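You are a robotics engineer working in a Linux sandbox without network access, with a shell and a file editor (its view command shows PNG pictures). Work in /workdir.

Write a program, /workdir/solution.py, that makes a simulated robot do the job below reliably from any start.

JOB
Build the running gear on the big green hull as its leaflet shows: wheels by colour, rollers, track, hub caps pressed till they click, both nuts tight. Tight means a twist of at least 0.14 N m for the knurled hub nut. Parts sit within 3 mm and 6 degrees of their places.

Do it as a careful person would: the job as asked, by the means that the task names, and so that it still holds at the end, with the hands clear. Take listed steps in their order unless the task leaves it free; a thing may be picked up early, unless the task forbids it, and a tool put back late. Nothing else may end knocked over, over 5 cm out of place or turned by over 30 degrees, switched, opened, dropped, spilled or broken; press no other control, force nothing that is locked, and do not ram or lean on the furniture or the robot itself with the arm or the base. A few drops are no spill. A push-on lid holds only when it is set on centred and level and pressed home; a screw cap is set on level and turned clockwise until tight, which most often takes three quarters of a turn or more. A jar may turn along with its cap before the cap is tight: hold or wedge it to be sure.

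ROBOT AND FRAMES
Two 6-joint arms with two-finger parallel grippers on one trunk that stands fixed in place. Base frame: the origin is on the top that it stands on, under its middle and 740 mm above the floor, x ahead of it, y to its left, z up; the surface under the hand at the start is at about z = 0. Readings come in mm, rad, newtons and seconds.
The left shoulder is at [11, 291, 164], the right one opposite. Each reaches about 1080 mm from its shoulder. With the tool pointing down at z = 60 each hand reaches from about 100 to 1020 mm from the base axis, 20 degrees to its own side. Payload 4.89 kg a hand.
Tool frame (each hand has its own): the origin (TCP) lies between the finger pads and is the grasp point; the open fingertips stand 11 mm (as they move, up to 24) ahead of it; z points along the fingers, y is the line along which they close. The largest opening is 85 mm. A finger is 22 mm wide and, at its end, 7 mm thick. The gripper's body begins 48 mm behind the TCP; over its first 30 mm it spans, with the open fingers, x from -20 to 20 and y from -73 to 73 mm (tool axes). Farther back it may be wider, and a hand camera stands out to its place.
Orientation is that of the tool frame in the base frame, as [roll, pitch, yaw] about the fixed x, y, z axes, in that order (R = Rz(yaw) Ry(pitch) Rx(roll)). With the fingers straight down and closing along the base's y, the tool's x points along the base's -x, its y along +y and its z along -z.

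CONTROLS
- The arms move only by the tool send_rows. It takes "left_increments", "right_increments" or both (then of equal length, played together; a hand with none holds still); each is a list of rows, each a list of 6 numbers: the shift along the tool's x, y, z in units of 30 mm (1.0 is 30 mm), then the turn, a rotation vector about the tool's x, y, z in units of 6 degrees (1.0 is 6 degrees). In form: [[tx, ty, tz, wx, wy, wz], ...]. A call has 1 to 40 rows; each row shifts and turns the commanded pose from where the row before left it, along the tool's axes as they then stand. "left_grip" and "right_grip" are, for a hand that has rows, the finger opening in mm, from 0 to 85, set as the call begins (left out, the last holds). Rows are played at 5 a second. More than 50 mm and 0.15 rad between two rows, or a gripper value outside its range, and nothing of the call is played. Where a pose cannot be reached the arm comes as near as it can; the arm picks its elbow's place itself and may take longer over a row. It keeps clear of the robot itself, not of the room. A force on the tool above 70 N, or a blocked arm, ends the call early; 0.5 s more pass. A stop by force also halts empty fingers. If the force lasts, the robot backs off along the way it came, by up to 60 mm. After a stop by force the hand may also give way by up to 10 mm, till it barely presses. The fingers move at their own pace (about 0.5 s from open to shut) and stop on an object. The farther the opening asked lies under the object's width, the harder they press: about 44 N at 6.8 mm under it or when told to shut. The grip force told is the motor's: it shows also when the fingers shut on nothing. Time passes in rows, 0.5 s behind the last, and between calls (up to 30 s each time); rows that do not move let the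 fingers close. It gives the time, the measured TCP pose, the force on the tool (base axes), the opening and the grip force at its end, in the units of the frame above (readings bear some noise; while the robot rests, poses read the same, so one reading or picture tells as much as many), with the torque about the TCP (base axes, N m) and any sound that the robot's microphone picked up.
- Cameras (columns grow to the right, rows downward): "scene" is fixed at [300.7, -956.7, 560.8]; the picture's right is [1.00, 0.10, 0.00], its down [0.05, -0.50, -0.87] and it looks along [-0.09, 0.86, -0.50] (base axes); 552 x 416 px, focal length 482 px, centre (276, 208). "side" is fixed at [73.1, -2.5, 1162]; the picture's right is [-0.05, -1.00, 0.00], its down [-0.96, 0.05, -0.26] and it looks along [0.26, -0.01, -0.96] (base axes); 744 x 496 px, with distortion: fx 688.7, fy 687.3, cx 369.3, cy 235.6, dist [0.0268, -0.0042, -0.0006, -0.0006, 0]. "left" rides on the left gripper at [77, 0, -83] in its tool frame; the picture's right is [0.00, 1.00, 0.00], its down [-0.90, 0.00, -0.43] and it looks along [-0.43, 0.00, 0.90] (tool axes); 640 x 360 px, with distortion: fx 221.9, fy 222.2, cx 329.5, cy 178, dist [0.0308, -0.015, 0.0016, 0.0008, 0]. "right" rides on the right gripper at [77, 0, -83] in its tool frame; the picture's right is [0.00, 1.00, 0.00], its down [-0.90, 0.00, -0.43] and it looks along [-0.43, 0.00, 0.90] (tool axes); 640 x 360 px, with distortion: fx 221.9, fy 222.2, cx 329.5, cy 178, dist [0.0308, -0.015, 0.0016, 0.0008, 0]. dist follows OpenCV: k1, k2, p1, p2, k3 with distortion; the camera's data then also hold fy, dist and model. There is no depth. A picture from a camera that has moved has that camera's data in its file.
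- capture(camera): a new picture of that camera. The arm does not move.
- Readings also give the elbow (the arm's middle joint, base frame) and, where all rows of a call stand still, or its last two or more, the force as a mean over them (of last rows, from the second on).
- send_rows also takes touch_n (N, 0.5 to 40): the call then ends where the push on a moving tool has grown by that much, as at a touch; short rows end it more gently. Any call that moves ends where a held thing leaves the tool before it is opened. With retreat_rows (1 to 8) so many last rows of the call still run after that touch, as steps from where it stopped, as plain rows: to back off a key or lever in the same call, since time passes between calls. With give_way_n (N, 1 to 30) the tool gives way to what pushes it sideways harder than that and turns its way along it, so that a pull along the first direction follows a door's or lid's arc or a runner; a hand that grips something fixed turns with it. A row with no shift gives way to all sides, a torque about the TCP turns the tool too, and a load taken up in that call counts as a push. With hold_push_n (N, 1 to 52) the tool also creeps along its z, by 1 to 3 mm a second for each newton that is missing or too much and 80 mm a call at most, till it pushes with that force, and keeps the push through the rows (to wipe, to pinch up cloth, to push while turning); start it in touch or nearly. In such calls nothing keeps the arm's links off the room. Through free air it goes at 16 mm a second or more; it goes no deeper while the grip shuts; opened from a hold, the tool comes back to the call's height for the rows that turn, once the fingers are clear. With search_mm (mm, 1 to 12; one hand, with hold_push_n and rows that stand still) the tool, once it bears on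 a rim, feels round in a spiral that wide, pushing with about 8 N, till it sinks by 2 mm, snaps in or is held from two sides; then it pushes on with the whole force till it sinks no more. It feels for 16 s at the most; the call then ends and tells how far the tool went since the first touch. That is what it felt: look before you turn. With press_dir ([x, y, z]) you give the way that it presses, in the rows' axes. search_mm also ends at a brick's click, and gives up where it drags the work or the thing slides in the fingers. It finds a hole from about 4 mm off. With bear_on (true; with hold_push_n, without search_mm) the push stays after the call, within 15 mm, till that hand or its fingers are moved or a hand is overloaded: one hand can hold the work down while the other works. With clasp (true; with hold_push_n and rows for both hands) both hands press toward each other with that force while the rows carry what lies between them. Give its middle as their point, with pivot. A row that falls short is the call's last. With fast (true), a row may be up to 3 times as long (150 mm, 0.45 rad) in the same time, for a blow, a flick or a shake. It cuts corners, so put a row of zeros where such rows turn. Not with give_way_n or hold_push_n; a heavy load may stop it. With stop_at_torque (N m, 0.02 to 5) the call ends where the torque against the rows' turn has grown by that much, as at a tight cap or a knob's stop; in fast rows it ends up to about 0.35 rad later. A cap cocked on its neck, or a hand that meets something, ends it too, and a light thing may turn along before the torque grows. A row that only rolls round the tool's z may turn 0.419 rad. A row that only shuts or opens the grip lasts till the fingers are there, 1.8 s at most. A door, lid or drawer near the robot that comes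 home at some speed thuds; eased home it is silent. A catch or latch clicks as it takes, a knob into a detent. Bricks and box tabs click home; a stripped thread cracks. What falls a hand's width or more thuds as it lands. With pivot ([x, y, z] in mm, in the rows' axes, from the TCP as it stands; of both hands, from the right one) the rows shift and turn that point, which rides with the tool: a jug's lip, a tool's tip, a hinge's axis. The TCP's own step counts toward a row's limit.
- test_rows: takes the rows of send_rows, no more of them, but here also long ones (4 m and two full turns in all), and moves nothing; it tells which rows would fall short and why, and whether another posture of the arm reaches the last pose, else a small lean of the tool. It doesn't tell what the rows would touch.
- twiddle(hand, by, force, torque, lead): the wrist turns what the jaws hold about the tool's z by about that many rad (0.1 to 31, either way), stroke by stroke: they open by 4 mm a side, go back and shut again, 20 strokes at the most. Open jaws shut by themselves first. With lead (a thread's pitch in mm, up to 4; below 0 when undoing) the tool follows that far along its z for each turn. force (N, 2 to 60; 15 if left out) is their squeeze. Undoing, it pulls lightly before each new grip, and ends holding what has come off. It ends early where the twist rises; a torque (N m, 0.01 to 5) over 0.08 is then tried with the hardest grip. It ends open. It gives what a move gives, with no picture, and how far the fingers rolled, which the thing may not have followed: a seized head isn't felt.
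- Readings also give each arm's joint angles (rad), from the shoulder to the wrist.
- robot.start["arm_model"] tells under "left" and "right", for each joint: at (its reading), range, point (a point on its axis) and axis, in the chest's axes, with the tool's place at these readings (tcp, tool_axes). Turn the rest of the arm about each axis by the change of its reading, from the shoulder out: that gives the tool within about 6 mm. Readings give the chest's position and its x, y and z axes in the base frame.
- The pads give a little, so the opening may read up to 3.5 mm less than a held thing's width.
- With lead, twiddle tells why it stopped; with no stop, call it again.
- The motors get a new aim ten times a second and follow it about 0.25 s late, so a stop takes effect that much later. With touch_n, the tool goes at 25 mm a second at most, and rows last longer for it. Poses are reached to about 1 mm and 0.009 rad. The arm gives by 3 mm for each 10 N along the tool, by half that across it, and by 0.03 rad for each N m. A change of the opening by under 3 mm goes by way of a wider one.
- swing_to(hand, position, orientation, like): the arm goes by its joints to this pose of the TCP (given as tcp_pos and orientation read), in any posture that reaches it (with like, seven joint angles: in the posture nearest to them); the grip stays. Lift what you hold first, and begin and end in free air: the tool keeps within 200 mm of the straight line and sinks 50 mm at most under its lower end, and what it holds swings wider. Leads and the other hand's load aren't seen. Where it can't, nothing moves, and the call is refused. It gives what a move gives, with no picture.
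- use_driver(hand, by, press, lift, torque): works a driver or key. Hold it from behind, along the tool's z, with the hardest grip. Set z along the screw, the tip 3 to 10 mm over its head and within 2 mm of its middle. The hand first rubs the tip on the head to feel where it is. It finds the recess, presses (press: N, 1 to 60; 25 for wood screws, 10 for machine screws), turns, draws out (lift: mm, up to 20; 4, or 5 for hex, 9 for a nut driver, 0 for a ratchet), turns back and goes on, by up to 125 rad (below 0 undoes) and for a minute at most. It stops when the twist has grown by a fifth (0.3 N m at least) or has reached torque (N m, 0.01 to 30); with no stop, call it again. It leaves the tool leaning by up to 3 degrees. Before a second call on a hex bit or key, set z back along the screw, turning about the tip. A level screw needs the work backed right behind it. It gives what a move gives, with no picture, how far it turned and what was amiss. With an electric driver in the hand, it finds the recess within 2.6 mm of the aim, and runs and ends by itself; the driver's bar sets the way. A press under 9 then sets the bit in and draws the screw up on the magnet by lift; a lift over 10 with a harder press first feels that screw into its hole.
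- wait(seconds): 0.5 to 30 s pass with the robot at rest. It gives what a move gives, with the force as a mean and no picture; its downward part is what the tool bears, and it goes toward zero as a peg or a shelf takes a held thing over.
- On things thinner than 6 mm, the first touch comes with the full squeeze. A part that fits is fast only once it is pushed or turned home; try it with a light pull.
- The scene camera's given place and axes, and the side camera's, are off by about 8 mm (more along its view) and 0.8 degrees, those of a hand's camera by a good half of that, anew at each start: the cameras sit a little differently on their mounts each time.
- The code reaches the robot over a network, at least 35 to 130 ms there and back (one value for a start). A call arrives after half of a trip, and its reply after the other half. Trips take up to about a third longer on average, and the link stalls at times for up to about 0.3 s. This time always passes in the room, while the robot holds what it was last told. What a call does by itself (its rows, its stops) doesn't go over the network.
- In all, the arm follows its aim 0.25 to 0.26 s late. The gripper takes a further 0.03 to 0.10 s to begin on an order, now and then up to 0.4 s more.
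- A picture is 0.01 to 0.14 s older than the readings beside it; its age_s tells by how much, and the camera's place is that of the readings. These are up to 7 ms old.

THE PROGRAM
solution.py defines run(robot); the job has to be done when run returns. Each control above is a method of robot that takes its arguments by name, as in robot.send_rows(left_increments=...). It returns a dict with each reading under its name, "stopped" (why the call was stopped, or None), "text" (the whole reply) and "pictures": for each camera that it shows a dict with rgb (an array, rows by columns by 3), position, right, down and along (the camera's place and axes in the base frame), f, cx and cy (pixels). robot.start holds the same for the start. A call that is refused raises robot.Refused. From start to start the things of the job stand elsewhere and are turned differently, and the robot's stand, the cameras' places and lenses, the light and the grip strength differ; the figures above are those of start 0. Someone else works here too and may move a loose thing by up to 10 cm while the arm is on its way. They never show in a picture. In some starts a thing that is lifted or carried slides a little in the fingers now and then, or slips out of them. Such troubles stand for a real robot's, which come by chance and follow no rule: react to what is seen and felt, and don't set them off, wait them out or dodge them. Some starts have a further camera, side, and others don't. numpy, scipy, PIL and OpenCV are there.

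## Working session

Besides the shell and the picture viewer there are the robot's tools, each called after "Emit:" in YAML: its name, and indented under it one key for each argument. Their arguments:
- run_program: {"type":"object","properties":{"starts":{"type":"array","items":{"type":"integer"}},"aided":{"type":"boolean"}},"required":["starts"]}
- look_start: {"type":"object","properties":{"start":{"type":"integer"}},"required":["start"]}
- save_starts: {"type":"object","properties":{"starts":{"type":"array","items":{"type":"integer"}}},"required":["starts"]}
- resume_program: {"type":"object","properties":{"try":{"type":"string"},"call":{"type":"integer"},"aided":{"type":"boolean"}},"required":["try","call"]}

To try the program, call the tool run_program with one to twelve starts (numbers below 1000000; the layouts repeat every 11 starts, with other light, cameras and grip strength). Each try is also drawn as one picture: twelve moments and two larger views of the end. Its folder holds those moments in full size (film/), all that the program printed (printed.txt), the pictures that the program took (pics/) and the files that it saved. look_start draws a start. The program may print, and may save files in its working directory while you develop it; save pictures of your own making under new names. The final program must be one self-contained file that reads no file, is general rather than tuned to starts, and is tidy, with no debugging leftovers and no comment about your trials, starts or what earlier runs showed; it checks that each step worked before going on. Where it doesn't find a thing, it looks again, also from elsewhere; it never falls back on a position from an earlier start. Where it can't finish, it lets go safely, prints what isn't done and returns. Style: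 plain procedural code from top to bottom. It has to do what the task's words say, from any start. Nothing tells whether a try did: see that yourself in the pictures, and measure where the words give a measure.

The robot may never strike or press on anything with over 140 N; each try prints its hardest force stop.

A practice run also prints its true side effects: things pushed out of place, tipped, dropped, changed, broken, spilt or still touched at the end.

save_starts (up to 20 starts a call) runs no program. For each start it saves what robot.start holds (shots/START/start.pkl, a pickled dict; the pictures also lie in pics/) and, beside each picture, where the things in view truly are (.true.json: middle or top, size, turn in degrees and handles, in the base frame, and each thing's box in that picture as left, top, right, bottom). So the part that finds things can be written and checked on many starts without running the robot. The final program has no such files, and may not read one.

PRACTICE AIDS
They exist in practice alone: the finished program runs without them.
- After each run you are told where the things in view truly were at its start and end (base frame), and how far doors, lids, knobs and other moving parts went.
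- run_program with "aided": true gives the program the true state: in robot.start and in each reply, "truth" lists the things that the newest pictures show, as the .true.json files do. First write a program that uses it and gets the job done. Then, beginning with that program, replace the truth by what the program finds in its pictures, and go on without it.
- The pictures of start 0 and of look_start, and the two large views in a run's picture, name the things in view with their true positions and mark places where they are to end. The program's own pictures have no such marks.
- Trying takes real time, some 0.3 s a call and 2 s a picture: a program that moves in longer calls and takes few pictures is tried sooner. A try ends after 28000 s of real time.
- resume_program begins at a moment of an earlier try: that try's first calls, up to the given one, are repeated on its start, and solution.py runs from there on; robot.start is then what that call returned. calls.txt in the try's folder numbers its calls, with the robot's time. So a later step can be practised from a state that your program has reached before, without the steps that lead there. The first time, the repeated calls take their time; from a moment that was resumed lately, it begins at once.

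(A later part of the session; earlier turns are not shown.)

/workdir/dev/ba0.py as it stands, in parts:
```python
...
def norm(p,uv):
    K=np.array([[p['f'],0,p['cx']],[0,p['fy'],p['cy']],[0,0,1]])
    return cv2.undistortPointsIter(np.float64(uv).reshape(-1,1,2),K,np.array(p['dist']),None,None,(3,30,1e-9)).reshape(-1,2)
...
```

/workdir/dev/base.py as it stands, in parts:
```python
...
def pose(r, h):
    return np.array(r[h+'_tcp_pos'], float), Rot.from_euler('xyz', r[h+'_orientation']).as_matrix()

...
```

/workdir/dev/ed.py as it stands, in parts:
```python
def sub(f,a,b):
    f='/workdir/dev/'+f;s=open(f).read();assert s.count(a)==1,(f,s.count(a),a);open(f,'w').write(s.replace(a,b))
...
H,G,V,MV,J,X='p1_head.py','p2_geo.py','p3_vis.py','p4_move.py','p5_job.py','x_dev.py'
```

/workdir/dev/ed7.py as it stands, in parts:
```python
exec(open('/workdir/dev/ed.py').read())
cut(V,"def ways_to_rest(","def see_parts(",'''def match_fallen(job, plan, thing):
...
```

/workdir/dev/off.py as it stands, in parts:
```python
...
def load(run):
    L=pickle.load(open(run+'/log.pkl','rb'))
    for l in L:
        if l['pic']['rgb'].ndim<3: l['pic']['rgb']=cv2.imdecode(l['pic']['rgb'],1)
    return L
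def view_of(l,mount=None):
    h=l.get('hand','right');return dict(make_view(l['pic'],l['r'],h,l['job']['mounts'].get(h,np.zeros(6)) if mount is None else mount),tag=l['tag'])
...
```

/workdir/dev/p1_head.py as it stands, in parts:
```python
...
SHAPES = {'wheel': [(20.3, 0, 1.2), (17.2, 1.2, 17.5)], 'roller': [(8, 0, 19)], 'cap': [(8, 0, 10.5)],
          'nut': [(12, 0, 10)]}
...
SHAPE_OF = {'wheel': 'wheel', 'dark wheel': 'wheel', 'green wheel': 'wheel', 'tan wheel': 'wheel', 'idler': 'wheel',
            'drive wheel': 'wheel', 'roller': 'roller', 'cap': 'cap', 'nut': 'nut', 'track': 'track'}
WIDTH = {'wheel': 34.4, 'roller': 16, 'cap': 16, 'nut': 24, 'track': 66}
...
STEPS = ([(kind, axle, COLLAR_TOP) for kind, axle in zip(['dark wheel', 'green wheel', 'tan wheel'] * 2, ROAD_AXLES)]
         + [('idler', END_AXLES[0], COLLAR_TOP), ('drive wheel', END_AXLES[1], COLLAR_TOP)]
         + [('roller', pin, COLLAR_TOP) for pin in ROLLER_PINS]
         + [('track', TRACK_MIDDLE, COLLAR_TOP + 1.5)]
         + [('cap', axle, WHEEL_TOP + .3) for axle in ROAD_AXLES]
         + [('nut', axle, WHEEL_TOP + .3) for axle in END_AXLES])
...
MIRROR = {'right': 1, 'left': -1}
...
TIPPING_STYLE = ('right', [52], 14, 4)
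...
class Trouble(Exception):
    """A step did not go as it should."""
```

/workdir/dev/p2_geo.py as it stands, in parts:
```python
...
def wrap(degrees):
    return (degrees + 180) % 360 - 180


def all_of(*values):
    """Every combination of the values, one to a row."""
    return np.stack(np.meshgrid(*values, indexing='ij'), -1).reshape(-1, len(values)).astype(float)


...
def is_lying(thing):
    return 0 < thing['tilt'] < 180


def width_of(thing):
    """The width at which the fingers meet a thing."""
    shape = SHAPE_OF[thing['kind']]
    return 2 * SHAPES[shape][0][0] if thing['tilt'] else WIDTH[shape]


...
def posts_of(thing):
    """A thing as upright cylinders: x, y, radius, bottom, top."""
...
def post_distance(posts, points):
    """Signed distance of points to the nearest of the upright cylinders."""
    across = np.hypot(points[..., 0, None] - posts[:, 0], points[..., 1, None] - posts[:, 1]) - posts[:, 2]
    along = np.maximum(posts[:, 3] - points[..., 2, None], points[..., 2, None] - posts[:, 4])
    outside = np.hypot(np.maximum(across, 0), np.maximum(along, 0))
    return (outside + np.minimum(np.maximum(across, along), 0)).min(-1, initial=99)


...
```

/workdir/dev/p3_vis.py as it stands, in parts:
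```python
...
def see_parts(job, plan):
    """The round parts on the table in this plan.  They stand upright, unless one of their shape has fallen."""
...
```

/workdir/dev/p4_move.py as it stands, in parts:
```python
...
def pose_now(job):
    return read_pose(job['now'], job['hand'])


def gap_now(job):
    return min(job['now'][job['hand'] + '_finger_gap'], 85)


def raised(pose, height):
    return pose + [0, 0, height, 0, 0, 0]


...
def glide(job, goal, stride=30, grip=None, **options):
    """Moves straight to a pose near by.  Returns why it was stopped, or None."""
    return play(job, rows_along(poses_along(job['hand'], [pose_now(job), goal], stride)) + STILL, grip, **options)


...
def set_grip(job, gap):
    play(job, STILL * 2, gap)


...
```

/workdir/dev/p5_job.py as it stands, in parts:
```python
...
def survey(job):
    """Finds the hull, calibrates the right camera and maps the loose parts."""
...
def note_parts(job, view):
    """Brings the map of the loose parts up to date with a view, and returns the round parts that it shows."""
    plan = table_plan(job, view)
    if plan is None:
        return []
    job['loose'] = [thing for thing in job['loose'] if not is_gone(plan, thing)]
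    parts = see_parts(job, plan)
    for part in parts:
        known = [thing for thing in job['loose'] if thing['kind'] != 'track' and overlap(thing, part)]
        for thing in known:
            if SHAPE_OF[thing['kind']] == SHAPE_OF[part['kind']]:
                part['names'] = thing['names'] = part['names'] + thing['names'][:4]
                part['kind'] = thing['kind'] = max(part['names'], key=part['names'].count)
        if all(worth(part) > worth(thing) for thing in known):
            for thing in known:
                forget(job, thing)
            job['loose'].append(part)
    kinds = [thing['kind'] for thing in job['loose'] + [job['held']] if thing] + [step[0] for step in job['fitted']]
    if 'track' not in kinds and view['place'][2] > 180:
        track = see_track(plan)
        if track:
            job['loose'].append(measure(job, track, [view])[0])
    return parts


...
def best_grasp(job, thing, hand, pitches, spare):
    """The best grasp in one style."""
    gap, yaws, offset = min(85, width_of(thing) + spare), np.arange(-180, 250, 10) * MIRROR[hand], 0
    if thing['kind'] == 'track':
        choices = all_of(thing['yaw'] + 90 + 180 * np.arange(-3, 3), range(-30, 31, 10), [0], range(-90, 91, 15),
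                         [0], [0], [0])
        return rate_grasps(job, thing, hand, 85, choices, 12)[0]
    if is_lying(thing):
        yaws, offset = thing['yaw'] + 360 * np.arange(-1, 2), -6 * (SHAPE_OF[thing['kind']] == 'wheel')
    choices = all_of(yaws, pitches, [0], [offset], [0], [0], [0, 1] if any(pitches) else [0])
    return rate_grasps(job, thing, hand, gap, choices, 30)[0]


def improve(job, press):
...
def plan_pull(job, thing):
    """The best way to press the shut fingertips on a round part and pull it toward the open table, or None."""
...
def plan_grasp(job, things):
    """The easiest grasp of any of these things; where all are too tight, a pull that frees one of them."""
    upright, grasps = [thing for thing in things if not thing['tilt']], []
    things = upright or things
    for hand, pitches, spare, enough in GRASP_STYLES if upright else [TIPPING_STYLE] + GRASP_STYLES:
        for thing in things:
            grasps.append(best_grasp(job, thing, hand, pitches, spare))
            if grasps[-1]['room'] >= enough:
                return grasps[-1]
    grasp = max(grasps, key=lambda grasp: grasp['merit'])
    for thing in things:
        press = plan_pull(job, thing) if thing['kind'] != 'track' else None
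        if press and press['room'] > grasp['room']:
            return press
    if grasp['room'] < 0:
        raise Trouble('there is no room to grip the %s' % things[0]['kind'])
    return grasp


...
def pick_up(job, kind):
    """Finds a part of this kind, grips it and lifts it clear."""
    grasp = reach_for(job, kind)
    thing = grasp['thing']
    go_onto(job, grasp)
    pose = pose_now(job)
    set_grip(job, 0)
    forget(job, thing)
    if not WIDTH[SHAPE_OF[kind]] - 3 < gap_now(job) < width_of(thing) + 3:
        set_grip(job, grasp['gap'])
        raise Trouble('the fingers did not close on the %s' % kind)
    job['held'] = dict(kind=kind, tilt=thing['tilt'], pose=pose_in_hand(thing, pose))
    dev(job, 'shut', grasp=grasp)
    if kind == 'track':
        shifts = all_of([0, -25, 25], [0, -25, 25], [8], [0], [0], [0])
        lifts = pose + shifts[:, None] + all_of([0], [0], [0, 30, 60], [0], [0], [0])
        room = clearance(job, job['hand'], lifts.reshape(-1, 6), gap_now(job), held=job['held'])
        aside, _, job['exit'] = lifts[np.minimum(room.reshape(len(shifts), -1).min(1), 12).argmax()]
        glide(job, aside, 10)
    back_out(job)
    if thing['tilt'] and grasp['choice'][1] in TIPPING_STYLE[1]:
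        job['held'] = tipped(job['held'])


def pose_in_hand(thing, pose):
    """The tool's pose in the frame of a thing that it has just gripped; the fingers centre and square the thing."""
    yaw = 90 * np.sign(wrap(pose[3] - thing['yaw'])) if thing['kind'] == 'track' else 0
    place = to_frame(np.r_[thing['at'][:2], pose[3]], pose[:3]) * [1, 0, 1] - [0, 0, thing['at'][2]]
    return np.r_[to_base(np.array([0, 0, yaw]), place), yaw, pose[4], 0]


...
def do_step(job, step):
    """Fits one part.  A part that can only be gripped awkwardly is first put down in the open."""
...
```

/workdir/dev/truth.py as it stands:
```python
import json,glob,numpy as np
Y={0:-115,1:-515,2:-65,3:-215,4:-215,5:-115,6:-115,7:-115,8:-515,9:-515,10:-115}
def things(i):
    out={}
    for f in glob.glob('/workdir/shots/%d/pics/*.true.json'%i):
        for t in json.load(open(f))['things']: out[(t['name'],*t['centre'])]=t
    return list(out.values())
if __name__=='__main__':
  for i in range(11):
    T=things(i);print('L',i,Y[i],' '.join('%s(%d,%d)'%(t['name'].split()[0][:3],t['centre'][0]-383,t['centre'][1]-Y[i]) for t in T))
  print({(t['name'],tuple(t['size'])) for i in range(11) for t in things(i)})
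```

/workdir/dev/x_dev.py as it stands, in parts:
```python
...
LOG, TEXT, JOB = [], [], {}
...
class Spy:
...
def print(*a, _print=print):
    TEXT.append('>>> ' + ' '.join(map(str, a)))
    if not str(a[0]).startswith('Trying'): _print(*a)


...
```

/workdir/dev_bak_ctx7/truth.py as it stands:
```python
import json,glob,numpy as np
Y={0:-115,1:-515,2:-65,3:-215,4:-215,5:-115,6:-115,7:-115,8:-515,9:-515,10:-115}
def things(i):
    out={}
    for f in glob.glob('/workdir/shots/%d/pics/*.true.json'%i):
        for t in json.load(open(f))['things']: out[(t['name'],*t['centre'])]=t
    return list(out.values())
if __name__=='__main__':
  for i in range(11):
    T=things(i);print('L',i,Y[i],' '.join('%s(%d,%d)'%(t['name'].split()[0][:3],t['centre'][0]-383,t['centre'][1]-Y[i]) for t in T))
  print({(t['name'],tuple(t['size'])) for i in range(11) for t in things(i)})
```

View /tmp/a.png

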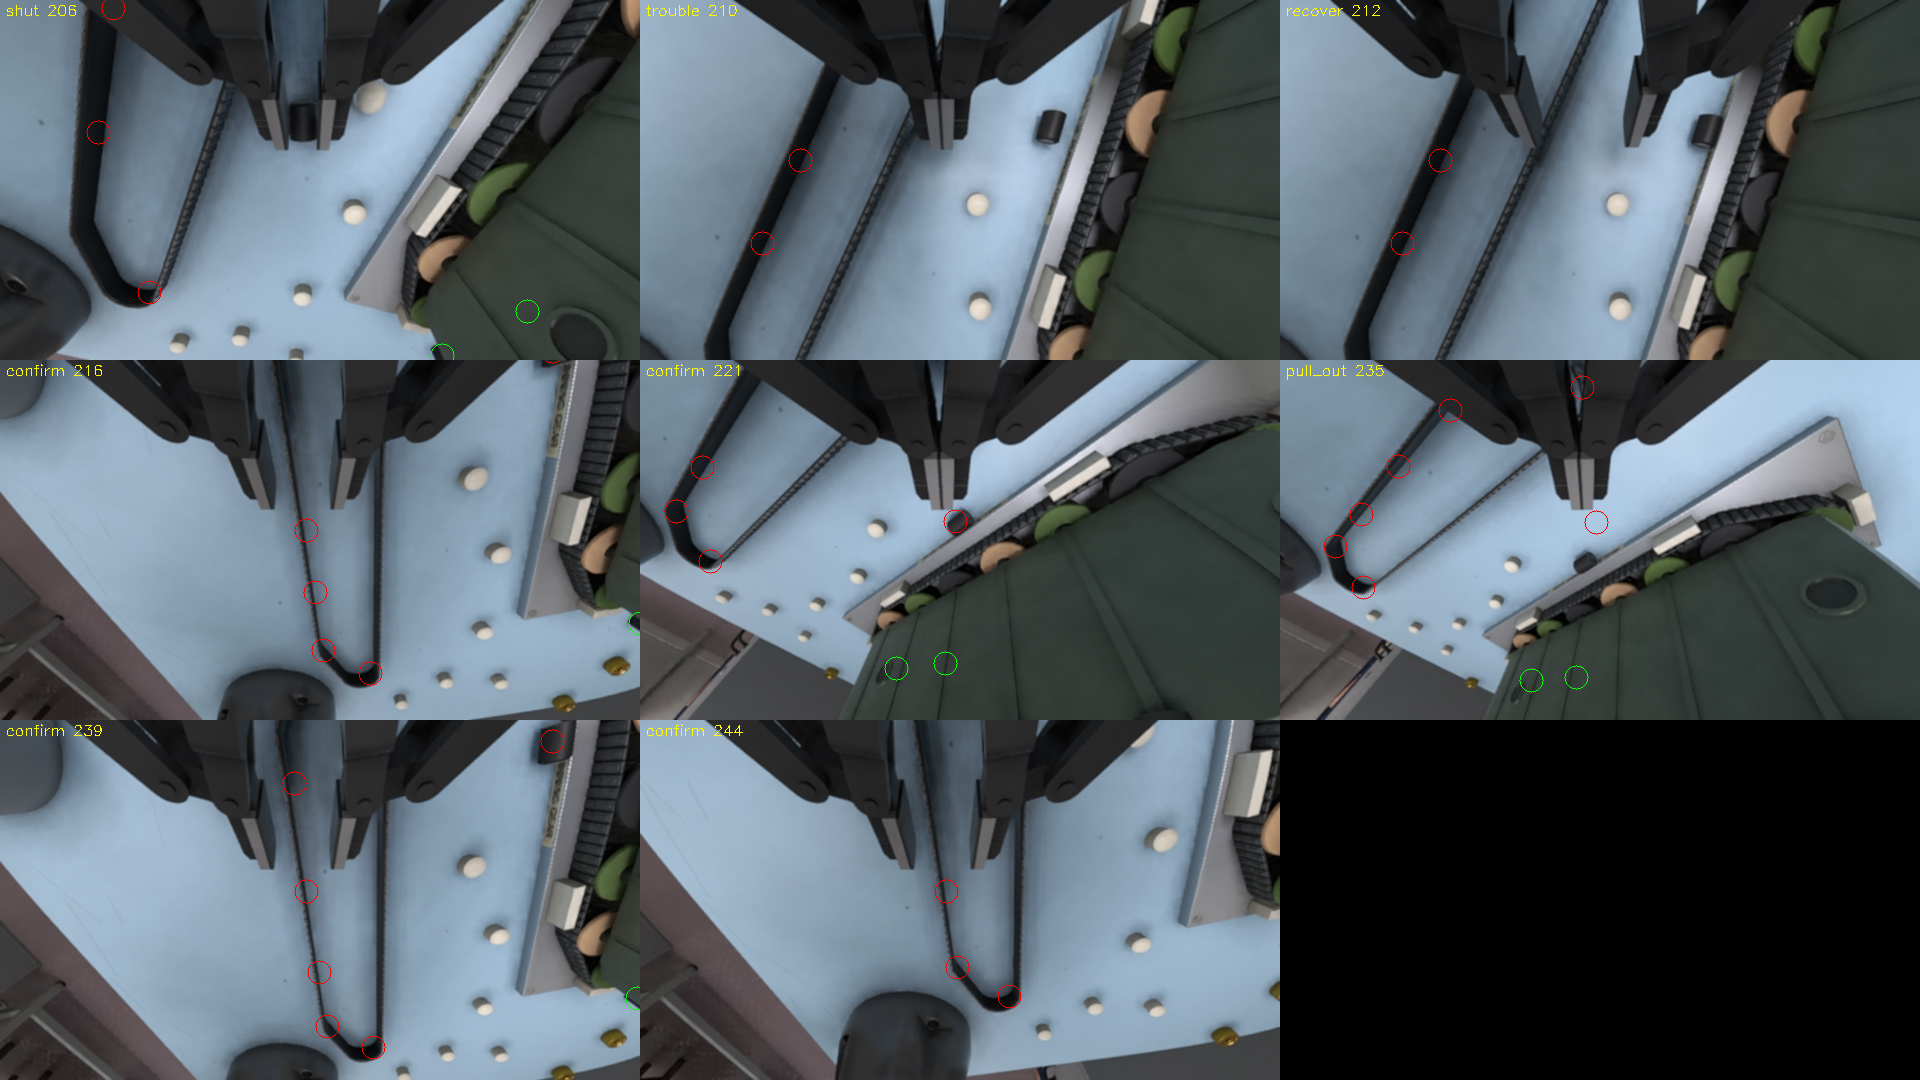

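```bash
cd /workdir; grep -v '   ! ' runs/022_start10/log.txt | sed -E 's/ F\[[^]]*\] M\[[^]]*\]//' | awk '{n=substr($1,2)+0} n>=479 || /^>>>/' | cut -c1-150 | head -32; echo; grep -v '   ! ' runs/022_start4/log.txt | sed -E 's/ F\[[^]]*\] M\[[^]]*\]//' | awk '{n=substr($1,2)+0} (n>=255 && n<=335) || /^>>>/' | cut -c1-150 | head -32
```

```text
>>> Trying again: the roller slipped out of the fingers.
>>> Trying again: the hand did not get to a roller.
>>> Trying again: the hand did not get to a roller.
>>> Trying again: the hand did not get to a roller.
c479 t960 2  plan g33.9 kind=cap at=[ 265.9 -270.3] ch=[-70.  52.   0.   0.   0.] tilt=180 room=11.08 len=60 hand=r 
c489 t989 2 cap shut g16.1 kind=cap at=[ 265.4 -269.4] ch=[-70.  52.   0.   0.   0.] tilt=180 room=11.08 len=60 hand=r 
>>> Trying again: the cap slipped out of the fingers.
c497 t997 2  trouble g0.1  thud
c500 t998 2  plan g45.2 kind=cap at=[ 318.5 -242.4] ch=[  0. -10.   0.   0.   0.] tilt=0 room=11.35 len=60 hand=r 
c511 t1035 2 cap shut g16.1 kind=cap at=[ 317.  -242.8] ch=[  0. -10.   0.   0.   0.] tilt=0 room=11.35 len=60 hand=r 
c518 t1041 2 cap over g16.1 dhull=[-0.4 -0.2 -0. ] share=0.64 dheld=[-0.6  0.3  0.1  0.   0.   0. ] met=0.62 
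c522 t1046 2 cap set g16.1 miss=[ 0.3 -0.4  0.3  0.1 -0.2 -0.1] 
c523 t1049 2 cap touch g16.1 foot=173.26 
c525 t1052 2 cap push g16.1 foot=169.06 snap
c525 t1052 2 cap done g16.1 miss=[ 1.  -0.2 -3.2  0.1 -0.3  0.1] snap
c527 t1055 3  plan g24.1 kind=idler at=[533.  152.5] ch=[-20. -10.   0.   0.   0.] tilt=0 room=11.12 len=84 hand=r 
c539 t1074 3 idler shut g34.5 kind=idler at=[532.1 153. ] ch=[-20. -10.   0.   0.   0.] tilt=0 room=11.12 len=72 hand=r 
c544 t1079 3 idler over g34.5 dhull=[ 0.6 -0.   0.2] share=0.67 dheld=[-0.3 -0.1 -0.1 -0.   0.3  0. ] met=0.85 
c545 t1080 3 idler set g34.5 miss=[-0.4 -0.2 -0.1 -0.2  0.2  0.2] 
c546 t1083 3 idler touch g34.5 foot=152.30 
c546 t1083 3 idler done g34.5 miss=[ 0.1 -0.2  0.3 -0.1  0.2  0.2] 
c549 t1086 3  home g42.1 shift=[0.3 0.1 0.3] share=0.66 
c562 t1119 4 nut put g24.0 foot=1.43 at=[ 282.4 -255.     0. ] 
c564 t1122 4  plan g32.1 kind=nut at=[ 282.4 -255. ] ch=[0. 0. 0. 0. 0.] tilt=0 room=13.09 len=60 hand=r 
c567 test: right hand would fall short: row 21, 22, 23, 24, 25, 26, 27, 28, 35, 36, 37, 38, 39 (row 21: the arm would meet the robot's body; short by 
c574 t1140 4  plan g42.1 kind=nut at=[ 477.2 -447.5] ch=[0. 0. 0. 0. 0.] tilt=0 room=13.09 len=60 hand=r 
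c584 t1156 4 nut shut g23.5 kind=nut at=[ 477.6 -447.8] ch=[0. 0. 0. 0. 0.] tilt=0 room=13.09 len=60 hand=r 
c589 t1164 4 nut over g23.5 dhull=[ 0.8 -0.2  0.1] share=0.63 dheld=[ 0.3 -0.3  0.4  0.  -0.2 -0. ] met=0.80 
c592 t1168 4 nut set g23.5 miss=[-0.4 -0.1 -0.1  0.2  0.1 -0.2] 
c593 t1170 4 nut touch g23.5 foot=178.10 
c594 t1173 4 nut turned g23.5 foot=176.80 
c595 t1177 4 nut pull g23.5 foot=177.00 

c255 t445 2 cap put g15.9 foot=5.59 at=[ 282.5 -595.1    0. ] 
c257 t448 2  plan g24.3 kind=cap at=[ 282.5 -595.1] ch=[0. 0. 0. 0. 0.] tilt=0 room=13.01 len=60 hand=r 
c265 t461 2 cap shut g17.3 kind=cap at=[ 283.8 -594.4] ch=[0. 0. 0. 0. 0.] tilt=0 room=13.01 len=60 hand=r 
c270 t468 2 cap over g17.3 dhull=[0.1 0.2 0. ] share=0.66 dheld=[-0.6  0.5 -0.1  0.   0.1  0. ] met=0.55 
c271 t470 2 cap set g17.3 miss=[ 0.2 -0.2  0.3  0.  -0.2 -0.1] 
c272 t472 2 cap touch g17.3 foot=178.09 
c274 t475 2 cap push g12.3 foot=171.89 
c276 t491 2 cap search g11.5 foot=169.99 
c280 t494 2 cap over g11.5 dhull=[ 0.6 -1.2 -0.2] share=0.67 dheld=[ 0.1  0.1 -0.   0.  -0.   0. ] met=0.42 
c282 t497 2 cap set g11.5 miss=[-0.1  0.2 -0.2 -0.  -0.1 -0.1] 
c283 t500 2 cap touch g11.5 foot=172.59 
c285 t503 2 cap push g11.5 foot=171.99 
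c285 t503 2 cap done g11.5 miss=[ 1.3  0.3 -0.3  0.  -0.5 -0.1] 
c291 t511 2  thumb g0.0 z=178.96 
c296 t518 2  thumb g0.0 z=178.86 
c301 t524 2  thumb g0.0 z=178.96 
c304 t526 2  plan g44.7 kind=idler at=[635.8  88.5] ch=[-20.   0.   0.   0.   0.] tilt=0 room=12.27 len=60 hand=l 
```

```bash
cd /workdir; cat dev/p2_geo.py
```

```text
# ---------------------------------------------------------------- geometry

def unit(v):
    return v / np.maximum(np.linalg.norm(v, axis=-1, keepdims=True), 1e-9)


def wrap(degrees):
    return (degrees + 180) % 360 - 180


def all_of(*values):
    """Every combination of the values, one to a row."""
    return np.stack(np.meshgrid(*values, indexing='ij'), -1).reshape(-1, len(values)).astype(float)


def turn(axis, degrees):
    return Rotation.from_euler(axis, degrees, degrees=True).as_matrix()


def tool_axes(poses):
    return turn('ZYX', np.asarray(poses, float)[..., 3:6]) @ DOWN


def to_base(frame, points):
    """Points given in a frame (x, y, yaw) on the table, in the base frame."""
    points = np.array(points, float)
    points[..., :2] = points[..., :2] @ turn('z', frame[2])[:2, :2].T + frame[:2]
    return points


def to_frame(frame, points):
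    """Points given in the base frame, in a frame (x, y, yaw) on the table."""
    points = np.array(points, float)
    points[..., :2] = (points[..., :2] - frame[:2]) @ turn('z', frame[2])[:2, :2]
    return points


def track_line(radius, spacing):
    """Points and directions along the track at this distance from the axles, about the track's middle."""
    corners = np.array([END_AXLES[1], END_AXLES[0], ROAD_AXLES[0], ROAD_AXLES[-1]]) - TRACK_MIDDLE
    angles = np.radians(np.arange(-1e-3, 360, 1.))
    normals = np.c_[np.cos(angles), np.sin(angles)]
    loop = corners[(normals @ corners.T).argmax(1)] + radius * normals
    length = np.r_[0, np.cumsum(np.linalg.norm(np.diff(loop, axis=0), axis=1))]
    at = np.arange(0, length[-1], spacing)
    points, ahead = (np.c_[np.interp(s, length, loop[:, 0]), np.interp(s, length, loop[:, 1]), 0 * s]
                     for s in (at, at + .2))
    return points, unit(ahead - points)


def make_thing(kind, at, yaw=0, tilt=0):
    """A part at a place.  Its tilt is 0 where it stands upright and 180 where it is upside down."""
    return dict(kind=kind, at=np.array(at, float), yaw=yaw, tilt=tilt)


def is_lying(thing):
    return 0 < thing['tilt'] < 180


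def width_of(thing):
    """The width at which the fingers meet a thing."""
    shape = SHAPE_OF[thing['kind']]
    return 2 * SHAPES[shape][0][0] if thing['tilt'] else WIDTH[shape]


def rim_points(thing):
    """Points round the rims of a round part as it rests on the table."""
    shape, angles = SHAPES[SHAPE_OF[thing['kind']]], np.radians(np.arange(0, 360, 15))
    points = np.vstack([np.c_[radius * np.cos(angles), radius * np.sin(angles), 0 * angles + z - shape[-1][2] / 2]
                        for radius, low, high in shape for z in (low, high)])
    points = points @ turn('ZY', [thing['yaw'], thing['tilt']]).T
    return thing['at'] + points - [0, 0, points[:, 2].min()]


def middle_height(thing):
    return rim_points(thing)[:, 2].max() / 2


def posts_of(thing):
    """A thing as upright cylinders: x, y, radius, bottom, top."""
    shape, (x, y, z) = SHAPE_OF[thing['kind']], thing['at']
    if thing['tilt']:
        points = rim_points(thing)
        return [[x, y, np.linalg.norm(points[:, :2] - [x, y], axis=1).max(), z, points[:, 2].max()]]
    if shape == 'track':
        points = to_base(np.array([x, y, thing['yaw']]), track_line(TRACK_OUTSIDE, 5)[0])
        return [[px, py, 2, z, z + TRACK_HEIGHT] for px, py, _ in points]
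    return [[x, y, radius, z + low, z + high] for radius, low, high in SHAPES[shape]]


def hull_posts(job):
    """The hull's pins and collars and what is fitted on them."""
    posts = []
    for places, collar, top in ((ROAD_AXLES + END_AXLES, 9, AXLE_TOP), (ROLLER_PINS, 5, PIN_TOP)):
        for x, y in to_base(job['hull'], places):
            posts += [[x, y, 2.5, COLLAR_TOP, top - .5], [x, y, collar, HULL_TOP, COLLAR_TOP]]
    for step in job['fitted']:
        posts += posts_of(at_home(job, step))
    return posts


def at_home(job, step):
    kind, place, height = step
    return make_thing(kind, to_base(job['hull'], [*place, height]), job['hull'][2])


def block_distance(blocks, points):
    """Signed distance of points to the nearest of the blocks."""
    x, y, z = (points[..., k, None] for k in range(3))
    x = x - blocks[:, 6] * z
    dx = np.maximum(blocks[:, 0] - x, x - blocks[:, 1]) / np.hypot(1, blocks[:, 6])
    dy = np.maximum(blocks[:, 2] - y, y - blocks[:, 3])
    dz = np.maximum(blocks[:, 4] - z, z - blocks[:, 5])
    outside = np.sqrt(np.maximum(dx, 0) ** 2 + np.maximum(dy, 0) ** 2 + np.maximum(dz, 0) ** 2)
    return (outside + np.minimum(np.maximum(np.maximum(dx, dy), dz), 0)).min(-1)


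def furniture_distance(job, points):
    """Signed distance of points to the hull, the things round it and the camera's post."""
    distance = block_distance(CAMERA_POST, points)
    if job['hull'] is not None:
        distance = np.minimum(distance, block_distance(HULL_BLOCKS, to_frame(job['hull'], points)))
        distance = np.minimum(distance, block_distance(BENCH_BLOCKS, to_frame(job['bench'], points)))
    return distance


def post_distance(posts, points):
    """Signed distance of points to the nearest of the upright cylinders."""
    across = np.hypot(points[..., 0, None] - posts[:, 0], points[..., 1, None] - posts[:, 1]) - posts[:, 2]
    along = np.maximum(posts[:, 3] - points[..., 2, None], points[..., 2, None] - posts[:, 4])
    outside = np.hypot(np.maximum(across, 0), np.maximum(along, 0))
    return (outside + np.minimum(np.maximum(across, along), 0)).min(-1, initial=99)


# ---------------------------------------------------------------- the robot's body

def fingertip(gap):
    """How far the fingertips stand ahead of the TCP at this opening."""
    return np.sqrt(57.5 ** 2 - (gap / 2 - 5.5) ** 2) - 33


def gripper_balls(gap):
    """The gripper and its camera as balls in the tool frame: x, y, z, radius."""
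    tip, half = fingertip(gap), gap / 2
    finger = [[x, half + 3.5, tip - back, 3.5] for x in (-8, 0, 8) for back in (3.5, 18, 33)]
    finger += [[x, half + 9.5, tip - back, 4] for x in (-5, 5) for back in (9, 20, 32)]
    knuckle = 56 + gap / 6 - gap ** 2 / 900, -63 - .28 * gap
    for side in (-1, 1):
        finger += [[8 * side, half + 16, tip - 46, 6.5]]
        finger += list(np.linspace([9 * side, half + 26.2, tip - 51, 7], [9 * side, *knuckle, 6.5], 7))
        finger += list(np.linspace([9 * side, half + 8, tip - 46, 7], [12 * side, 13, -78, 8], 3))
    body = [[28 * np.cos(a), 28 * np.sin(a), -110, 10] for a in np.radians(np.arange(0, 360, 45))]
    body += [[0, 0, z, 39] for z in (-135, -165, -195)] + [[0, 0, -68, 19], [48, 0, -117, 8], [63, 0, -110, 8]]
    body += [[81 + x, y, -100 + z, 7] for x, z in ((9.5, -3), (3, 9), (-9, 3), (-3, -9)) for y in (-9, 0, 9)]
    body += [[-44, y, z, 10] for y in (-9, 9) for z in (-95, -112)]
    return np.vstack([finger, np.array(finger) * [1, -1, 1, 1], body])


def arm_balls(hand, poses):
    """For each pose: the balls of forearm and wrist, those of foot and upper arm, and the reserve of reach."""
    mirror = np.array([1, MIRROR[hand], 1])
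    axes, up = tool_axes(poses) * mirror[:, None], np.array([0, 0, 1.])
    foot, along = np.tile(np.r_[ARM_FOOT['right'], 0], (len(poses), 1)), axes[:, :, 2]
    wrist3 = poses[:, :3] * mirror - 242 * along
    out = wrist3 - foot
    radius = np.hypot(out[:, 0], out[:, 1])
    pan = np.arctan2(out[:, 1], out[:, 0]) - np.arcsin(134 / np.maximum(radius, 134))
    ahead, side = np.c_[np.cos(pan), np.sin(pan), 0 * pan], np.c_[-np.sin(pan), np.cos(pan), 0 * pan]
    link = unit(np.cross(along, side))
    wrist2 = wrist3 - 100 * link
    wrist1, root = wrist2 - 127 * side, foot + 164 * up
    far, high = ((wrist1 - root) * ahead).sum(1), wrist1[:, 2] - 164
    span = np.hypot(far, high)
    lift = np.arctan2(high, far) + np.arccos(np.clip((425 ** 2 - 392 ** 2 + span ** 2) / (850 * span), -1, 1))
    upper = 425 * (np.cos(lift)[:, None] * ahead + np.sin(lift)[:, None] * up)
    shoulder, elbow = root + 138 * side, root + upper + 7 * side
    nominal = np.degrees(pan) - poses[:, 3] * mirror[1]
    spin = np.degrees(np.arctan2((axes[:, :, 0] * np.cross(link, along)).sum(1), -(axes[:, :, 0] * link).sum(1)))
    spin = nominal + wrap(spin - nominal)
    reserve = np.min([radius - 170, 800 - span, span - 150, 170 - abs(spin), 120 - abs(np.degrees(pan)),
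                      72 - np.degrees(np.arcsin(abs((along * side).sum(1))))], axis=0)

    def chain(*rods):
        balls = [np.c_[(a + (b - a) * s) * mirror, np.full(len(poses), r)]
                 for a, b, r, count in rods for s in np.linspace(0, 1, count)]
        return np.stack(balls, 1)

    outer = chain((wrist3 - 28 * along, wrist3, 46, 2), (wrist2 - 28 * link, wrist3 - 40 * link, 46, 3),
                  (wrist1 - 32 * side, wrist2 - 45 * side, 51, 3), (wrist1, elbow, 45, 9))
    inner = chain((foot + 30 * up, foot + 90 * up, 85, 2), (root, shoulder + 15 * side, 64, 4),
                  (shoulder, shoulder + upper, 50, 9), (elbow, shoulder + upper + 15 * side, 62, 3))
    return outer, inner, reserve


def within_reach(points, others, reach):
    """Which points lie this near the box round the others."""
    low, high = others.min(0, initial=np.inf) - reach, others.max(0, initial=-np.inf) + reach
    return ((points > low) & (points < high)).all(-1)


def ball_distance(balls, others):
    """For each pose, the least distance between two sets of balls."""
    a, b = balls[..., :3], others[..., :3]
    square = (a * a).sum(2)[:, :, None] + (b * b).sum(2)[:, None] - 2 * a @ b.transpose(0, 2, 1)
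    return (np.sqrt(abs(square)) - balls[:, :, None, 3] - others[:, None, :, 3]).min((1, 2))


def placed(poses, balls):
    centres = poses[:, None, :3] + np.einsum('kij,nj->kni', tool_axes(poses), balls[:, :3])
    return np.concatenate([centres, np.broadcast_to(balls[:, 3:], centres.shape[:2] + (1,))], 2)


def read_pose(reading, hand):
    """The measured pose, its yaw counted on through the wrist's turn."""
    axes = turn('xyz', np.degrees(reading[hand + '_orientation']))
    yaw, pitch, roll = Rotation.from_matrix(axes @ DOWN).as_euler('ZYX', degrees=True)
    joints = np.degrees(reading[hand + '_joint angles'])
    by_joints = (joints[0] - joints[-1]) * MIRROR[hand]
    return np.r_[reading[hand + '_tcp_pos'], by_joints + wrap(yaw - by_joints), pitch, roll]


def rest_pose(job, hand):
    """Where an arm waits, turned away from the work."""
    if hand == 'right':
        return np.array([330, -720, 420, 0, 0, 0.])
    wall = job['bench'][1] + TABLE[1, 1] if job['hull'] is not None else 520
    return np.array([400, min(wall - 280, 640), 420, 0, 0, 0.])


def load_balls(held):
    """A held thing as balls in the tool frame."""
    posts = np.array(posts_of(make_thing(held['kind'], [0, 0, 0])))
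    posts = posts[::4] + [0, 0, 7, 0, 0] if held['kind'] == 'track' else posts[-1:]
    centres = np.c_[posts[:, :2], np.maximum(posts[:, 2], posts[:, 4] / 2)]
    return np.c_[(centres - held['pose'][:3]) @ tool_axes(held['pose']), posts[:, 2]]


def clearance(job, hand, poses, gap, aim=None, held=None):
    """The least room round the arm and what it holds at each pose; below zero where it collides or cannot reach."""
    poses = np.atleast_2d(np.array(poses, float))
    if len(poses) > 200:
        return np.concatenate([clearance(job, hand, half, gap, aim, held) for half in np.array_split(poses, 2)])
    outer, inner, reserve = arm_balls(hand, poses)
    room = np.where(reserve > 0, 99., reserve - 99)
    poses, outer, inner = poses[reserve > 0], outer[reserve > 0], inner[reserve > 0]
    if not len(poses):
        return room
    gripper = placed(poses, gripper_balls(gap))
    bulk = np.concatenate([gripper[:, gripper[0, :, 3] >= 8], outer], 1)
    least = (bulk[..., 2] - bulk[..., 3]).min(1)
    if held:
        gripper = np.concatenate([gripper, placed(poses, load_balls(held))], 1)
    moving = np.concatenate([gripper, outer], 1)
    least = np.minimum(least, (furniture_distance(job, moving[..., :3]) - moving[..., 3]).min(1))
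    least = np.minimum(least, ball_distance(moving[:, :-12], inner) - 10)
    other = read_pose(job['now'], OTHER[hand]) if hand == job['hand'] else rest_pose(job, OTHER[hand])
    other = np.concatenate([placed(other[None], gripper_balls(85)), *arm_balls(OTHER[hand], other[None])[:2]], 1)
    least = np.minimum(least, ball_distance(moving, other) - 20)
    loose = [post for thing in job['loose'] if thing is not aim for post in posts_of(thing)]
    loose += [np.subtract(post, [0, 0, 4, 0, 4]) for post in (posts_of(aim) if aim else []) if post[4] - post[3] > 5]
    for posts in (loose, hull_posts(job) if job['hull'] is not None else []):
        posts = np.reshape(posts, (-1, 5))
        near = within_reach(moving[..., :3], posts[:, [0, 1, 4]], moving[..., 3:] + [45, 45, 30])
        if near.any():
            posts = posts[within_reach(posts[:, :2], moving[near][:, :2], 90)]
            apart = np.full(near.shape, 99.)
            apart[near] = post_distance(posts, moving[near][:, :3]) - moving[near][:, 3]
            least = np.minimum(least, apart.min(1))
    room[reserve > 0] = np.minimum(least, 99)
    return room
```

```bash
cd /workdir; for d in runs/0{14,15,16,17,18,20,21}_start*; do n=$(cat $d/log.txt $d/printed.txt 2>/dev/null | grep -E 'Trying again' | sed -E 's/.*Trying again: //' | tr '\n' ';' | cut -c1-200); [ -n "$n" ] && echo "$(basename $d): $n"; done; ls runs | cut -c1-3 | uniq -c | tail -12; python3 - <<'E'
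import glob,re,collections,numpy as np
G=collections.defaultdict(list)
for f in glob.glob('/workdir/runs/02[0]_*/log.txt')+glob.glob('/workdir/runs/01[5-8]_*/log.txt'):
    for l in open(f):
        m=re.match(r'c\d+ t\d+ \d+ (.*) shut F.* g([\d.]+) .*tilt=0',l)
        if m: G[m.group(1)].append(float(m.group(2)))
for k,v in G.items(): print(k,len(v),np.percentile(v,[0,1,50,99,100]).round(1))
E
```

```text
017_start33: the fingers did not close on the nut.;
017_start35: the tan wheel slipped out of the fingers.;the nut slipped out of the fingers.;the nut did not go on.;the nut did not go on.;the nut did not go on.;the nut did not go on.;the nut did not go on.;the nut
017_start36: the nut slipped out of the fingers.;
017_start37: the idler slipped out of the fingers.;the cap did not go on.;
017_start38: the track slipped out of the fingers.;the cap slipped out of the fingers.;
017_start39: the nut did not go on.;the nut did not go on.;the nut did not go on.;the nut did not go on.;
017_start40: the fingers did not close on the green wheel.;
017_start41: the fingers did not close on the tan wheel.;
017_start42: the fingers did not close on the dark wheel.;the nut slipped out of the fingers.;the nut slipped out of the fingers.;the nut did not go on.;
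020_start45: the fingers did not close on the drive wheel.;
020_start48: the fingers did not close on the drive wheel.;
020_start53: the fingers did not close on the dark wheel.;
021_start59: the idler slipped out of the fingers.;the roller did not stay on its place.;no roller was found.;no roller was found.;no roller was found.;no roller was found.;no roller was found.;no roller was found
021_start60: the fingers did not close on the dark wheel.;
021_start64: the fingers did not close on the roller.;
021_start65: the track slipped out of the fingers.;
      1 011
     11 012
     11 013
      1 014
      1 015
      1 016
     12 017
      4 018
      3 019
     12 020
     12 021
      4 022
dark wheel 24 [33.8 33.8 34.2 34.5 34.5]
green wheel 24 [33.9 33.9 34.2 34.7 34.7]
tan wheel 24 [33.7 33.7 34.3 34.7 34.7]
idler 12 [33.7 33.7 34.3 34.6 34.6]
drive wheel 12 [33.8 33.8 34.3 34.5 34.5]
roller 39 [15.6 15.6 16.  16.2 16.2]
track 12 [65.6 65.6 65.9 66.2 66.2]
cap 74 [15.5 15.6 16.  16.4 16.4]
nut 26 [23.5 23.5 23.9 24.2 24.2]
```

```bash
cd /workdir; cat dev/p4_move.py
```

```text
# ---------------------------------------------------------------- moving

def act(job, control, **arguments):
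    """Calls a control of the robot and keeps what it reads and hears."""
    try:
        job['now'] = getattr(job['robot'], control)(**arguments)
    except job['robot'].Refused as refusal:
        raise Trouble('the robot refused a move (%s)' % refusal)
    job['heard'] += str(job['now'].get('heard') or '')
    return job['now']


def pose_now(job):
    return read_pose(job['now'], job['hand'])


def gap_now(job):
    return min(job['now'][job['hand'] + '_finger_gap'], 85)


def raised(pose, height):
    return pose + [0, 0, height, 0, 0, 0]


def poses_along(hand, corners, stride):
    """Poses from corner to corner; the long legs swing round the arm's foot."""
    poses = [corners[0]]
    for a, b in zip(corners, corners[1:]):
        ends = [complex(*(corner[:2] - ARM_FOOT[hand])) for corner in (a, b)]
        radius, angle, long = np.abs(ends), np.angle(ends), np.linalg.norm(b[:2] - a[:2]) > 200
        across = np.hypot(np.ptp(radius), radius.max() * np.ptp(angle)) if long else np.linalg.norm(b[:2] - a[:2])
        count = max(np.hypot(across, b[2] - a[2]) / stride, abs(b[3:] - a[3:]).sum() / min(7.5, stride / 2), 1)
        count = int(np.ceil(count)) + 1
        leg = np.linspace(a, b, count)
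        if long:
            arc = np.linspace(*radius, count) * np.exp(1j * np.linspace(*angle, count))
            leg[:, :2] = ARM_FOOT[hand] + np.c_[arc.real, arc.imag]
        poses += list(leg[1:])
    return np.array(poses)


def rows_along(poses):
    """The rows of send_rows that lead through these poses."""
    axes = tool_axes(poses)
    shifts = np.einsum('kji,kj->ki', axes[:-1], np.diff(poses[:, :3], axis=0)) / 30
    turns = Rotation.from_matrix(axes[:-1].transpose(0, 2, 1) @ axes[1:]).as_rotvec(degrees=True) / 6
    return np.c_[shifts, turns].tolist()


def play(job, rows, grip=None, **options):
    """Plays the rows on the working hand.  Returns why they were stopped, or None."""
    if grip is not None:
        options[job['hand'] + '_grip'] = float(np.clip(grip, 0, 85))
    for first in range(0, len(rows), 40):
        if act(job, 'send_rows', **{job['hand'] + '_increments': rows[first:first + 40]}, **options)['stopped']:
            break
    if job['held'] and gap_now(job) < WIDTH[SHAPE_OF[job['held']['kind']]] - 6:
        kind, job['held'] = job['held']['kind'], None
        raise Trouble('the %s slipped out of the fingers' % kind)
    return job['now']['stopped']


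def glide(job, goal, stride=30, grip=None, **options):
    """Moves straight to a pose near by.  Returns why it was stopped, or None."""
    return play(job, rows_along(poses_along(job['hand'], [pose_now(job), goal], stride)) + STILL, grip, **options)


def settle(job, goal, tolerance):
    """Corrects the last millimetres that the arm stands off a pose."""
    for _ in range(4):
        miss = abs(pose_now(job) - goal)
        if np.linalg.norm(miss[:2]) < tolerance and miss[2] < 1.2 and miss[3:].max() < .25:
            break
        play(job, rows_along(poses_along(job['hand'], [pose_now(job), goal], 30)) + STILL * 2)


def set_grip(job, gap):
    play(job, STILL * 2, gap)


def ways(start, goal, via):
    """The corners of ways from start to goal: those by the corners asked for, then the simplest first."""
    if via:
        yield [start, *via, goal]
        yield [start, raised(start, max(0, via[0][2] - start[2])), *via, goal]
    yield [start, goal]
    for height in (120, 230, 280, 340, 420, 500):
        up, over = (raised(pose, max(0, height - pose[2])) for pose in (start, goal))
        yield [start, up, over, goal]
        yield [start, up, np.r_[over[:3], up[3:]], over, goal]
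        yield [start, up, np.r_[up[:3], over[3:]], over, goal]
    for shift in all_of([0, 25, -25, 50], [-90, 90, -180, 180, 0], [0], [0], [0], [0]):
        low = [pose + shift * (pose[2] < 200) for pose in (start, goal)]
        up, over = (raised(pose, max(0, 250 - pose[2])) for pose in low)
        yield [start, low[0], up, over, low[1], goal]
    chance = np.random.default_rng(0)
    for _ in range(60):
        height = chance.uniform(240, 520)
        up, over = (raised(pose, max(0, height - pose[2]) * chance.integers(2)) for pose in (start, goal))
        middle = np.r_[(start[:2] + goal[:2]) / 2 + chance.normal(0, 120, 2), height,
                       start[3] + (goal[3] - start[3]) * chance.uniform(), 0, 0]
        yield [start, up, middle, over, goal]


def route(job, goal, gap, via):
    """The poses of a free way to the goal, or None."""
    hand, start, best = job['hand'], pose_now(job), (20 if job['held'] else 8, None)
    for corners in ways(start, goal, via):
        poses = poses_along(hand, corners, 16)
        room = clearance(job, hand, poses, gap, held=job['held'])
        if room[-1] < 1:
            return None
        ends = [min(room[k], 20) + .12 * np.linalg.norm(poses[:, :3] - poses[k, :3], axis=1) for k in (0, -1)]
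        wanted = np.minimum(25, np.minimum(*ends))
        lack = (wanted - room).max() + 99 * (room.min() < min(room[0], 3) - 2)
        if lack < best[0]:
            poses = poses_along(hand, corners, 40 if lack < 8 else 16)
            if in_reach(job, poses):
                best = (lack, poses)
        if best[0] < 2:
            break
    return best[1]


def in_reach(job, poses):
    """Whether the robot itself finds that it can follow these poses."""
    picks = np.unique(np.linspace(0, len(poses) - 1, min(len(poses), 41)).round().astype(int))
    try:
        reply = job['robot'].test_rows(**{job['hand'] + '_increments': rows_along(poses[picks])})
    except job['robot'].Refused:
        return False
    return 'every row is in reach' in reply['text']


def travel(job, goal, grip=None, via=()):
    """Takes the working hand to a pose by a free way.  Returns False where there is none."""
    for _ in range(3):
        poses = route(job, goal, gap_now(job) if grip is None else grip, via)
        if poses is None:
            return False
        stopped = play(job, rows_along(poses) + STILL, grip)
        if stopped:
            raise Trouble('the arm was stopped on its way: %s' % stopped)
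        if 3 < abs(pose_now(job) - goal).max() < 12:
            glide(job, goal)
        if abs(pose_now(job) - goal).max() < 12:
            return True
        via = ()
    return False


def look(job):
    """A view from the working hand's camera."""
    hand = job['hand']
    picture = job['robot'].capture(camera=hand)['pictures'][hand]
    view = make_view(picture, job['now'], hand, job['mounts'].get(hand, np.zeros(6)))
    if job['held']:
        view['arms'].append(placed(view['pose'][None], load_balls(job['held']) + [0, 0, 0, 5])[0])
    return mounted(view, view['mount'])


def park(job, hand):
    """Takes an arm to its resting place."""
    job['hand'], rest = hand, rest_pose(job, hand)
    if abs(pose_now(job) - rest).max() > 30 and not travel(job, rest):
        raise Trouble('the %s arm finds no way out of the work' % hand)
```

```bash
cd /workdir; rm -rf dev_bak_ctx10; mkdir dev_bak_ctx10; cp dev/p*.py dev_bak_ctx10/; cat dev/ed.py; cat dev/build.sh; python3 - <<'E'
exec(open('/workdir/dev/ed.py').read())
sub(J,"""    parts = see_parts(job, plan)
    for part in parts:""","""    band = np.reshape([posts_of(thing) for thing in job['loose'] if thing['kind'] == 'track'], (-1, 5))
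    parts = [part for part in see_parts(job, plan) if not is_lying(part) or post_distance(band, part['at']) > 4]
    for part in parts:""")
sub(G,'''def width_of(thing):
    """The width at which the fingers meet a thing."""
    shape = SHAPE_OF[thing['kind']]
    return 2 * SHAPES[shape][0][0] if thing['tilt'] else WIDTH[shape]
''','''def width_of(thing, by_ends=False):
    """The width at which the fingers meet a thing from its sides, or a lying one from its ends."""
    shape = SHAPE_OF[thing['kind']]
    if by_ends:
        return SHAPES[shape][-1][2]
    return 2 * SHAPES[shape][0][0] if thing['tilt'] else WIDTH[shape]
''')
sub(J,"""    gap, yaws, offset = min(85, width_of(thing) + spare), np.arange(-180, 250, 10) * MIRROR[hand], 0
""","""    gap, yaws, offsets = min(85, width_of(thing) + spare), np.arange(-180, 250, 10) * MIRROR[hand], [0]
""")
sub(J,"""    if is_lying(thing):
        yaws, offset = thing['yaw'] + 360 * np.arange(-1, 2), -6 * (SHAPE_OF[thing['kind']] == 'wheel')
    choices = all_of(yaws, pitches, [0], [offset], [0], [0], [0, 1] if any(pitches) else [0])
""","""    if is_lying(thing):
        yaws, offsets = thing['yaw'] + 360 * np.arange(-1, 2), [-6 * (SHAPE_OF[thing['kind']] == 'wheel')]
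        if SHAPE_OF[thing['kind']] != 'wheel' and pitches != TIPPING_STYLE[1]:
            yaws, offsets = thing['yaw'] + 90 * np.arange(-4, 4), [-7, 0, 7]
    choices = all_of(yaws, pitches, [0], offsets, [0], [0], [0, 1] if any(pitches) else [0])
""")
sub(J,"""        press = plan_pull(job, thing) if thing['kind'] != 'track' else None
""","""        can_slide = thing['kind'] != 'track' and (grasp['room'] < 1 or not is_lying(thing))
        press = plan_pull(job, thing) if can_slide else None
""")
sub(J,"""    if not WIDTH[SHAPE_OF[kind]] - 3 < gap_now(job) < width_of(thing) + 3:
        set_grip(job, grasp['gap'])
        raise Trouble('the fingers did not close on the %s' % kind)
    job['held'] = dict(kind=kind, tilt=thing['tilt'], pose=pose_in_hand(thing, pose))
""","""    pose = pose_in_hand(thing, pose)
    width = width_of(thing, is_lying(thing) and abs(pose[3]) == 90)
    if not min(width, WIDTH[SHAPE_OF[kind]]) - 3 < gap_now(job) < width + (3 if thing['tilt'] else 1):
        set_grip(job, grasp['gap'])
        raise Trouble('the fingers did not close on the %s' % kind)
    job['held'] = dict(kind=kind, tilt=thing['tilt'], pose=pose, width=gap_now(job))
""")
sub(J,"""    yaw = 90 * np.sign(wrap(pose[3] - thing['yaw'])) if thing['kind'] == 'track' else 0
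""","""    yaw = 90 * round(wrap(pose[3] - thing['yaw']) / 90) if thing['kind'] == 'track' or is_lying(thing) else 0
""")
sub(MV,"""gap_now(job) < WIDTH[SHAPE_OF[job['held']['kind']]] - 6:""","""gap_now(job) < .65 * job['held']['width']:""")
E
```

```text
def sub(f,a,b):
    f='/workdir/dev/'+f;s=open(f).read();assert s.count(a)==1,(f,s.count(a),a);open(f,'w').write(s.replace(a,b))
def cut(f,start,end,new):
    f='/workdir/dev/'+f;s=open(f).read();i=s.index(start);j=s.index(end,i) if end else len(s);open(f,'w').write(s[:i]+new+s[j:])
H,G,V,MV,J,X='p1_head.py','p2_geo.py','p3_vis.py','p4_move.py','p5_job.py','x_dev.py'
#!/bin/bash
# build.sh dev|final
cd /workdir
if [ "$1" = final ]; then cat dev/p[0-9]_*.py | grep -v '^ *dev(job' > solution.py; else cat dev/p[0-9]_*.py dev/x_dev.py $2 > solution.py; fi
python3 -c "import ast;ast.parse(open('solution.py').read())" && wc -l solution.py
```

```bash
cd /workdir; python3 - <<'E'
exec(open('/workdir/dev/ed.py').read())
sub(J,"""    if not min(width, WIDTH[SHAPE_OF[kind]]) - 3 < gap_now(job) < width + (3 if thing['tilt'] else 1):
""","""    least = min(width, WIDTH[SHAPE_OF[kind]])
    if not least - 3 < gap_now(job) < width + (3 if thing['tilt'] else 1):
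""")
sub(J,"pose=pose, width=gap_now(job))","pose=pose, width=least)")
sub(MV,"gap_now(job) < .65 * job['held']['width']:","gap_now(job) < job['held']['width'] - 6:")
E
cat > dev/t82.py <<'E'
exec(open('/workdir/dev/off.py').read())
L=load('/workdir/runs/022_start10')
for l in [l for l in L if 211<=l['n']<=246][:5]:
    job=dict(l['job'],now=l['r']); job['loose']=[t for t in job['loose'] if not(t['kind']=='roller' and t['tilt'])]
    v=view_of(l); parts=note_parts(job,v)
    print(l['n'],[(p['kind'],p['at'][:2].round(),p['tilt'],round(p['yaw'])) for p in parts if p['kind']=='roller'])
    R=[t for t in job['loose'] if t['kind']=='roller' and t['tilt']]
    if R:
        t=time.time();g=plan_grasp(job,R[:1]);print('   ',g['gap'],g['choice'],g['room'],time.time()-t)
E
python3 dev/t82.py; sed -n 205,216p runs/022_start10/calls.txt | cut -c1-120
```

```text
212 [('roller', array([ 334., -106.]), 90, 120)]
    0 [150.  60.  15.   0.   0.   0.   0.] 11.241379736288604 12.610082387924194
216 []
221 [('roller', array([ 336., -102.]), 90, 60)]
    0 [150.  60.  15.   0.   0.   0.   0.] 10.351039061728605 11.841860055923462
235 [('roller', array([ 336., -101.]), 90, 90)]
    27 [180.  50.   0.   7.   0.   0.   0.] 6.6693811768914575 1.7714862823486328
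239 [('roller', array([183., -61.]), 0, 0)]
205 356.2 s send_rows
206 356.3 s capture
207 357.9 s send_rows
208 358.4 s test_rows
209 360.0 s send_rows
210 360.0 s capture
211 361.4 s send_rows
212 361.5 s capture
213 367.3 s test_rows
214 369.6 s send_rows
215 369.7 s test_rows
216 369.7 s capture
```

```bash
cd /workdir; python3 - <<'E'
exec(open('/workdir/dev/ed.py').read())
sub(J,"if not is_lying(part) or post_distance(band, part['at']) > 4]","if post_distance(band, part['at']) > 4]")
E
cat > dev/e9.py <<'E'


def run(robot):
    global plan_grasp
    job = dict(robot=Spy(robot), now=robot.start, hand='right', heard='', mounts={}, hull=None, bench=None, fitted=[STEPS[0]], loose=[], fallen={'roller': 'roller'}, held=None, exit=None, blocked=[])
    JOB.update(n=0, t0=robot.start['time'], real={}); out = open('probe.txt', 'w')
    def P(*a): out.write(' '.join(map(str, a)) + '\n'); out.flush()
    _plan = plan_grasp; FOCUS = [np.array([336., -101, 0])]
    def plan_grasp(job, things):
        return _plan(job, sorted(things, key=lambda t: np.linalg.norm(t['at'][:2] - FOCUS[0][:2]))[:1])
    _put = put_down
    def put2(job):
        _put(job); FOCUS[0] = job['loose'][-1]['at']
    globals()['put_down'] = put2
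    try:
        glide(job, raised(pose_now(job), 120))
        survey(job)
        P([(t['kind'], t['at'].round(), t['tilt'], t['yaw']) for t in job['loose'] if t['kind'] == 'roller'])
        do_step(job, STEPS[8]); P('fitted', job['now']['time'])
    except Exception:
        P(traceback.format_exc())
    out.close(); pickle.dump(LOG, open('log.pkl', 'wb')); pickle.dump(JOB.get('calls'), open('calls.pkl', 'wb')); open('log.txt', 'w').write('\n'.join(TEXT) + '\n')
E
dev/build.sh dev dev/e9.py
```

```text
1885 solution.py
```

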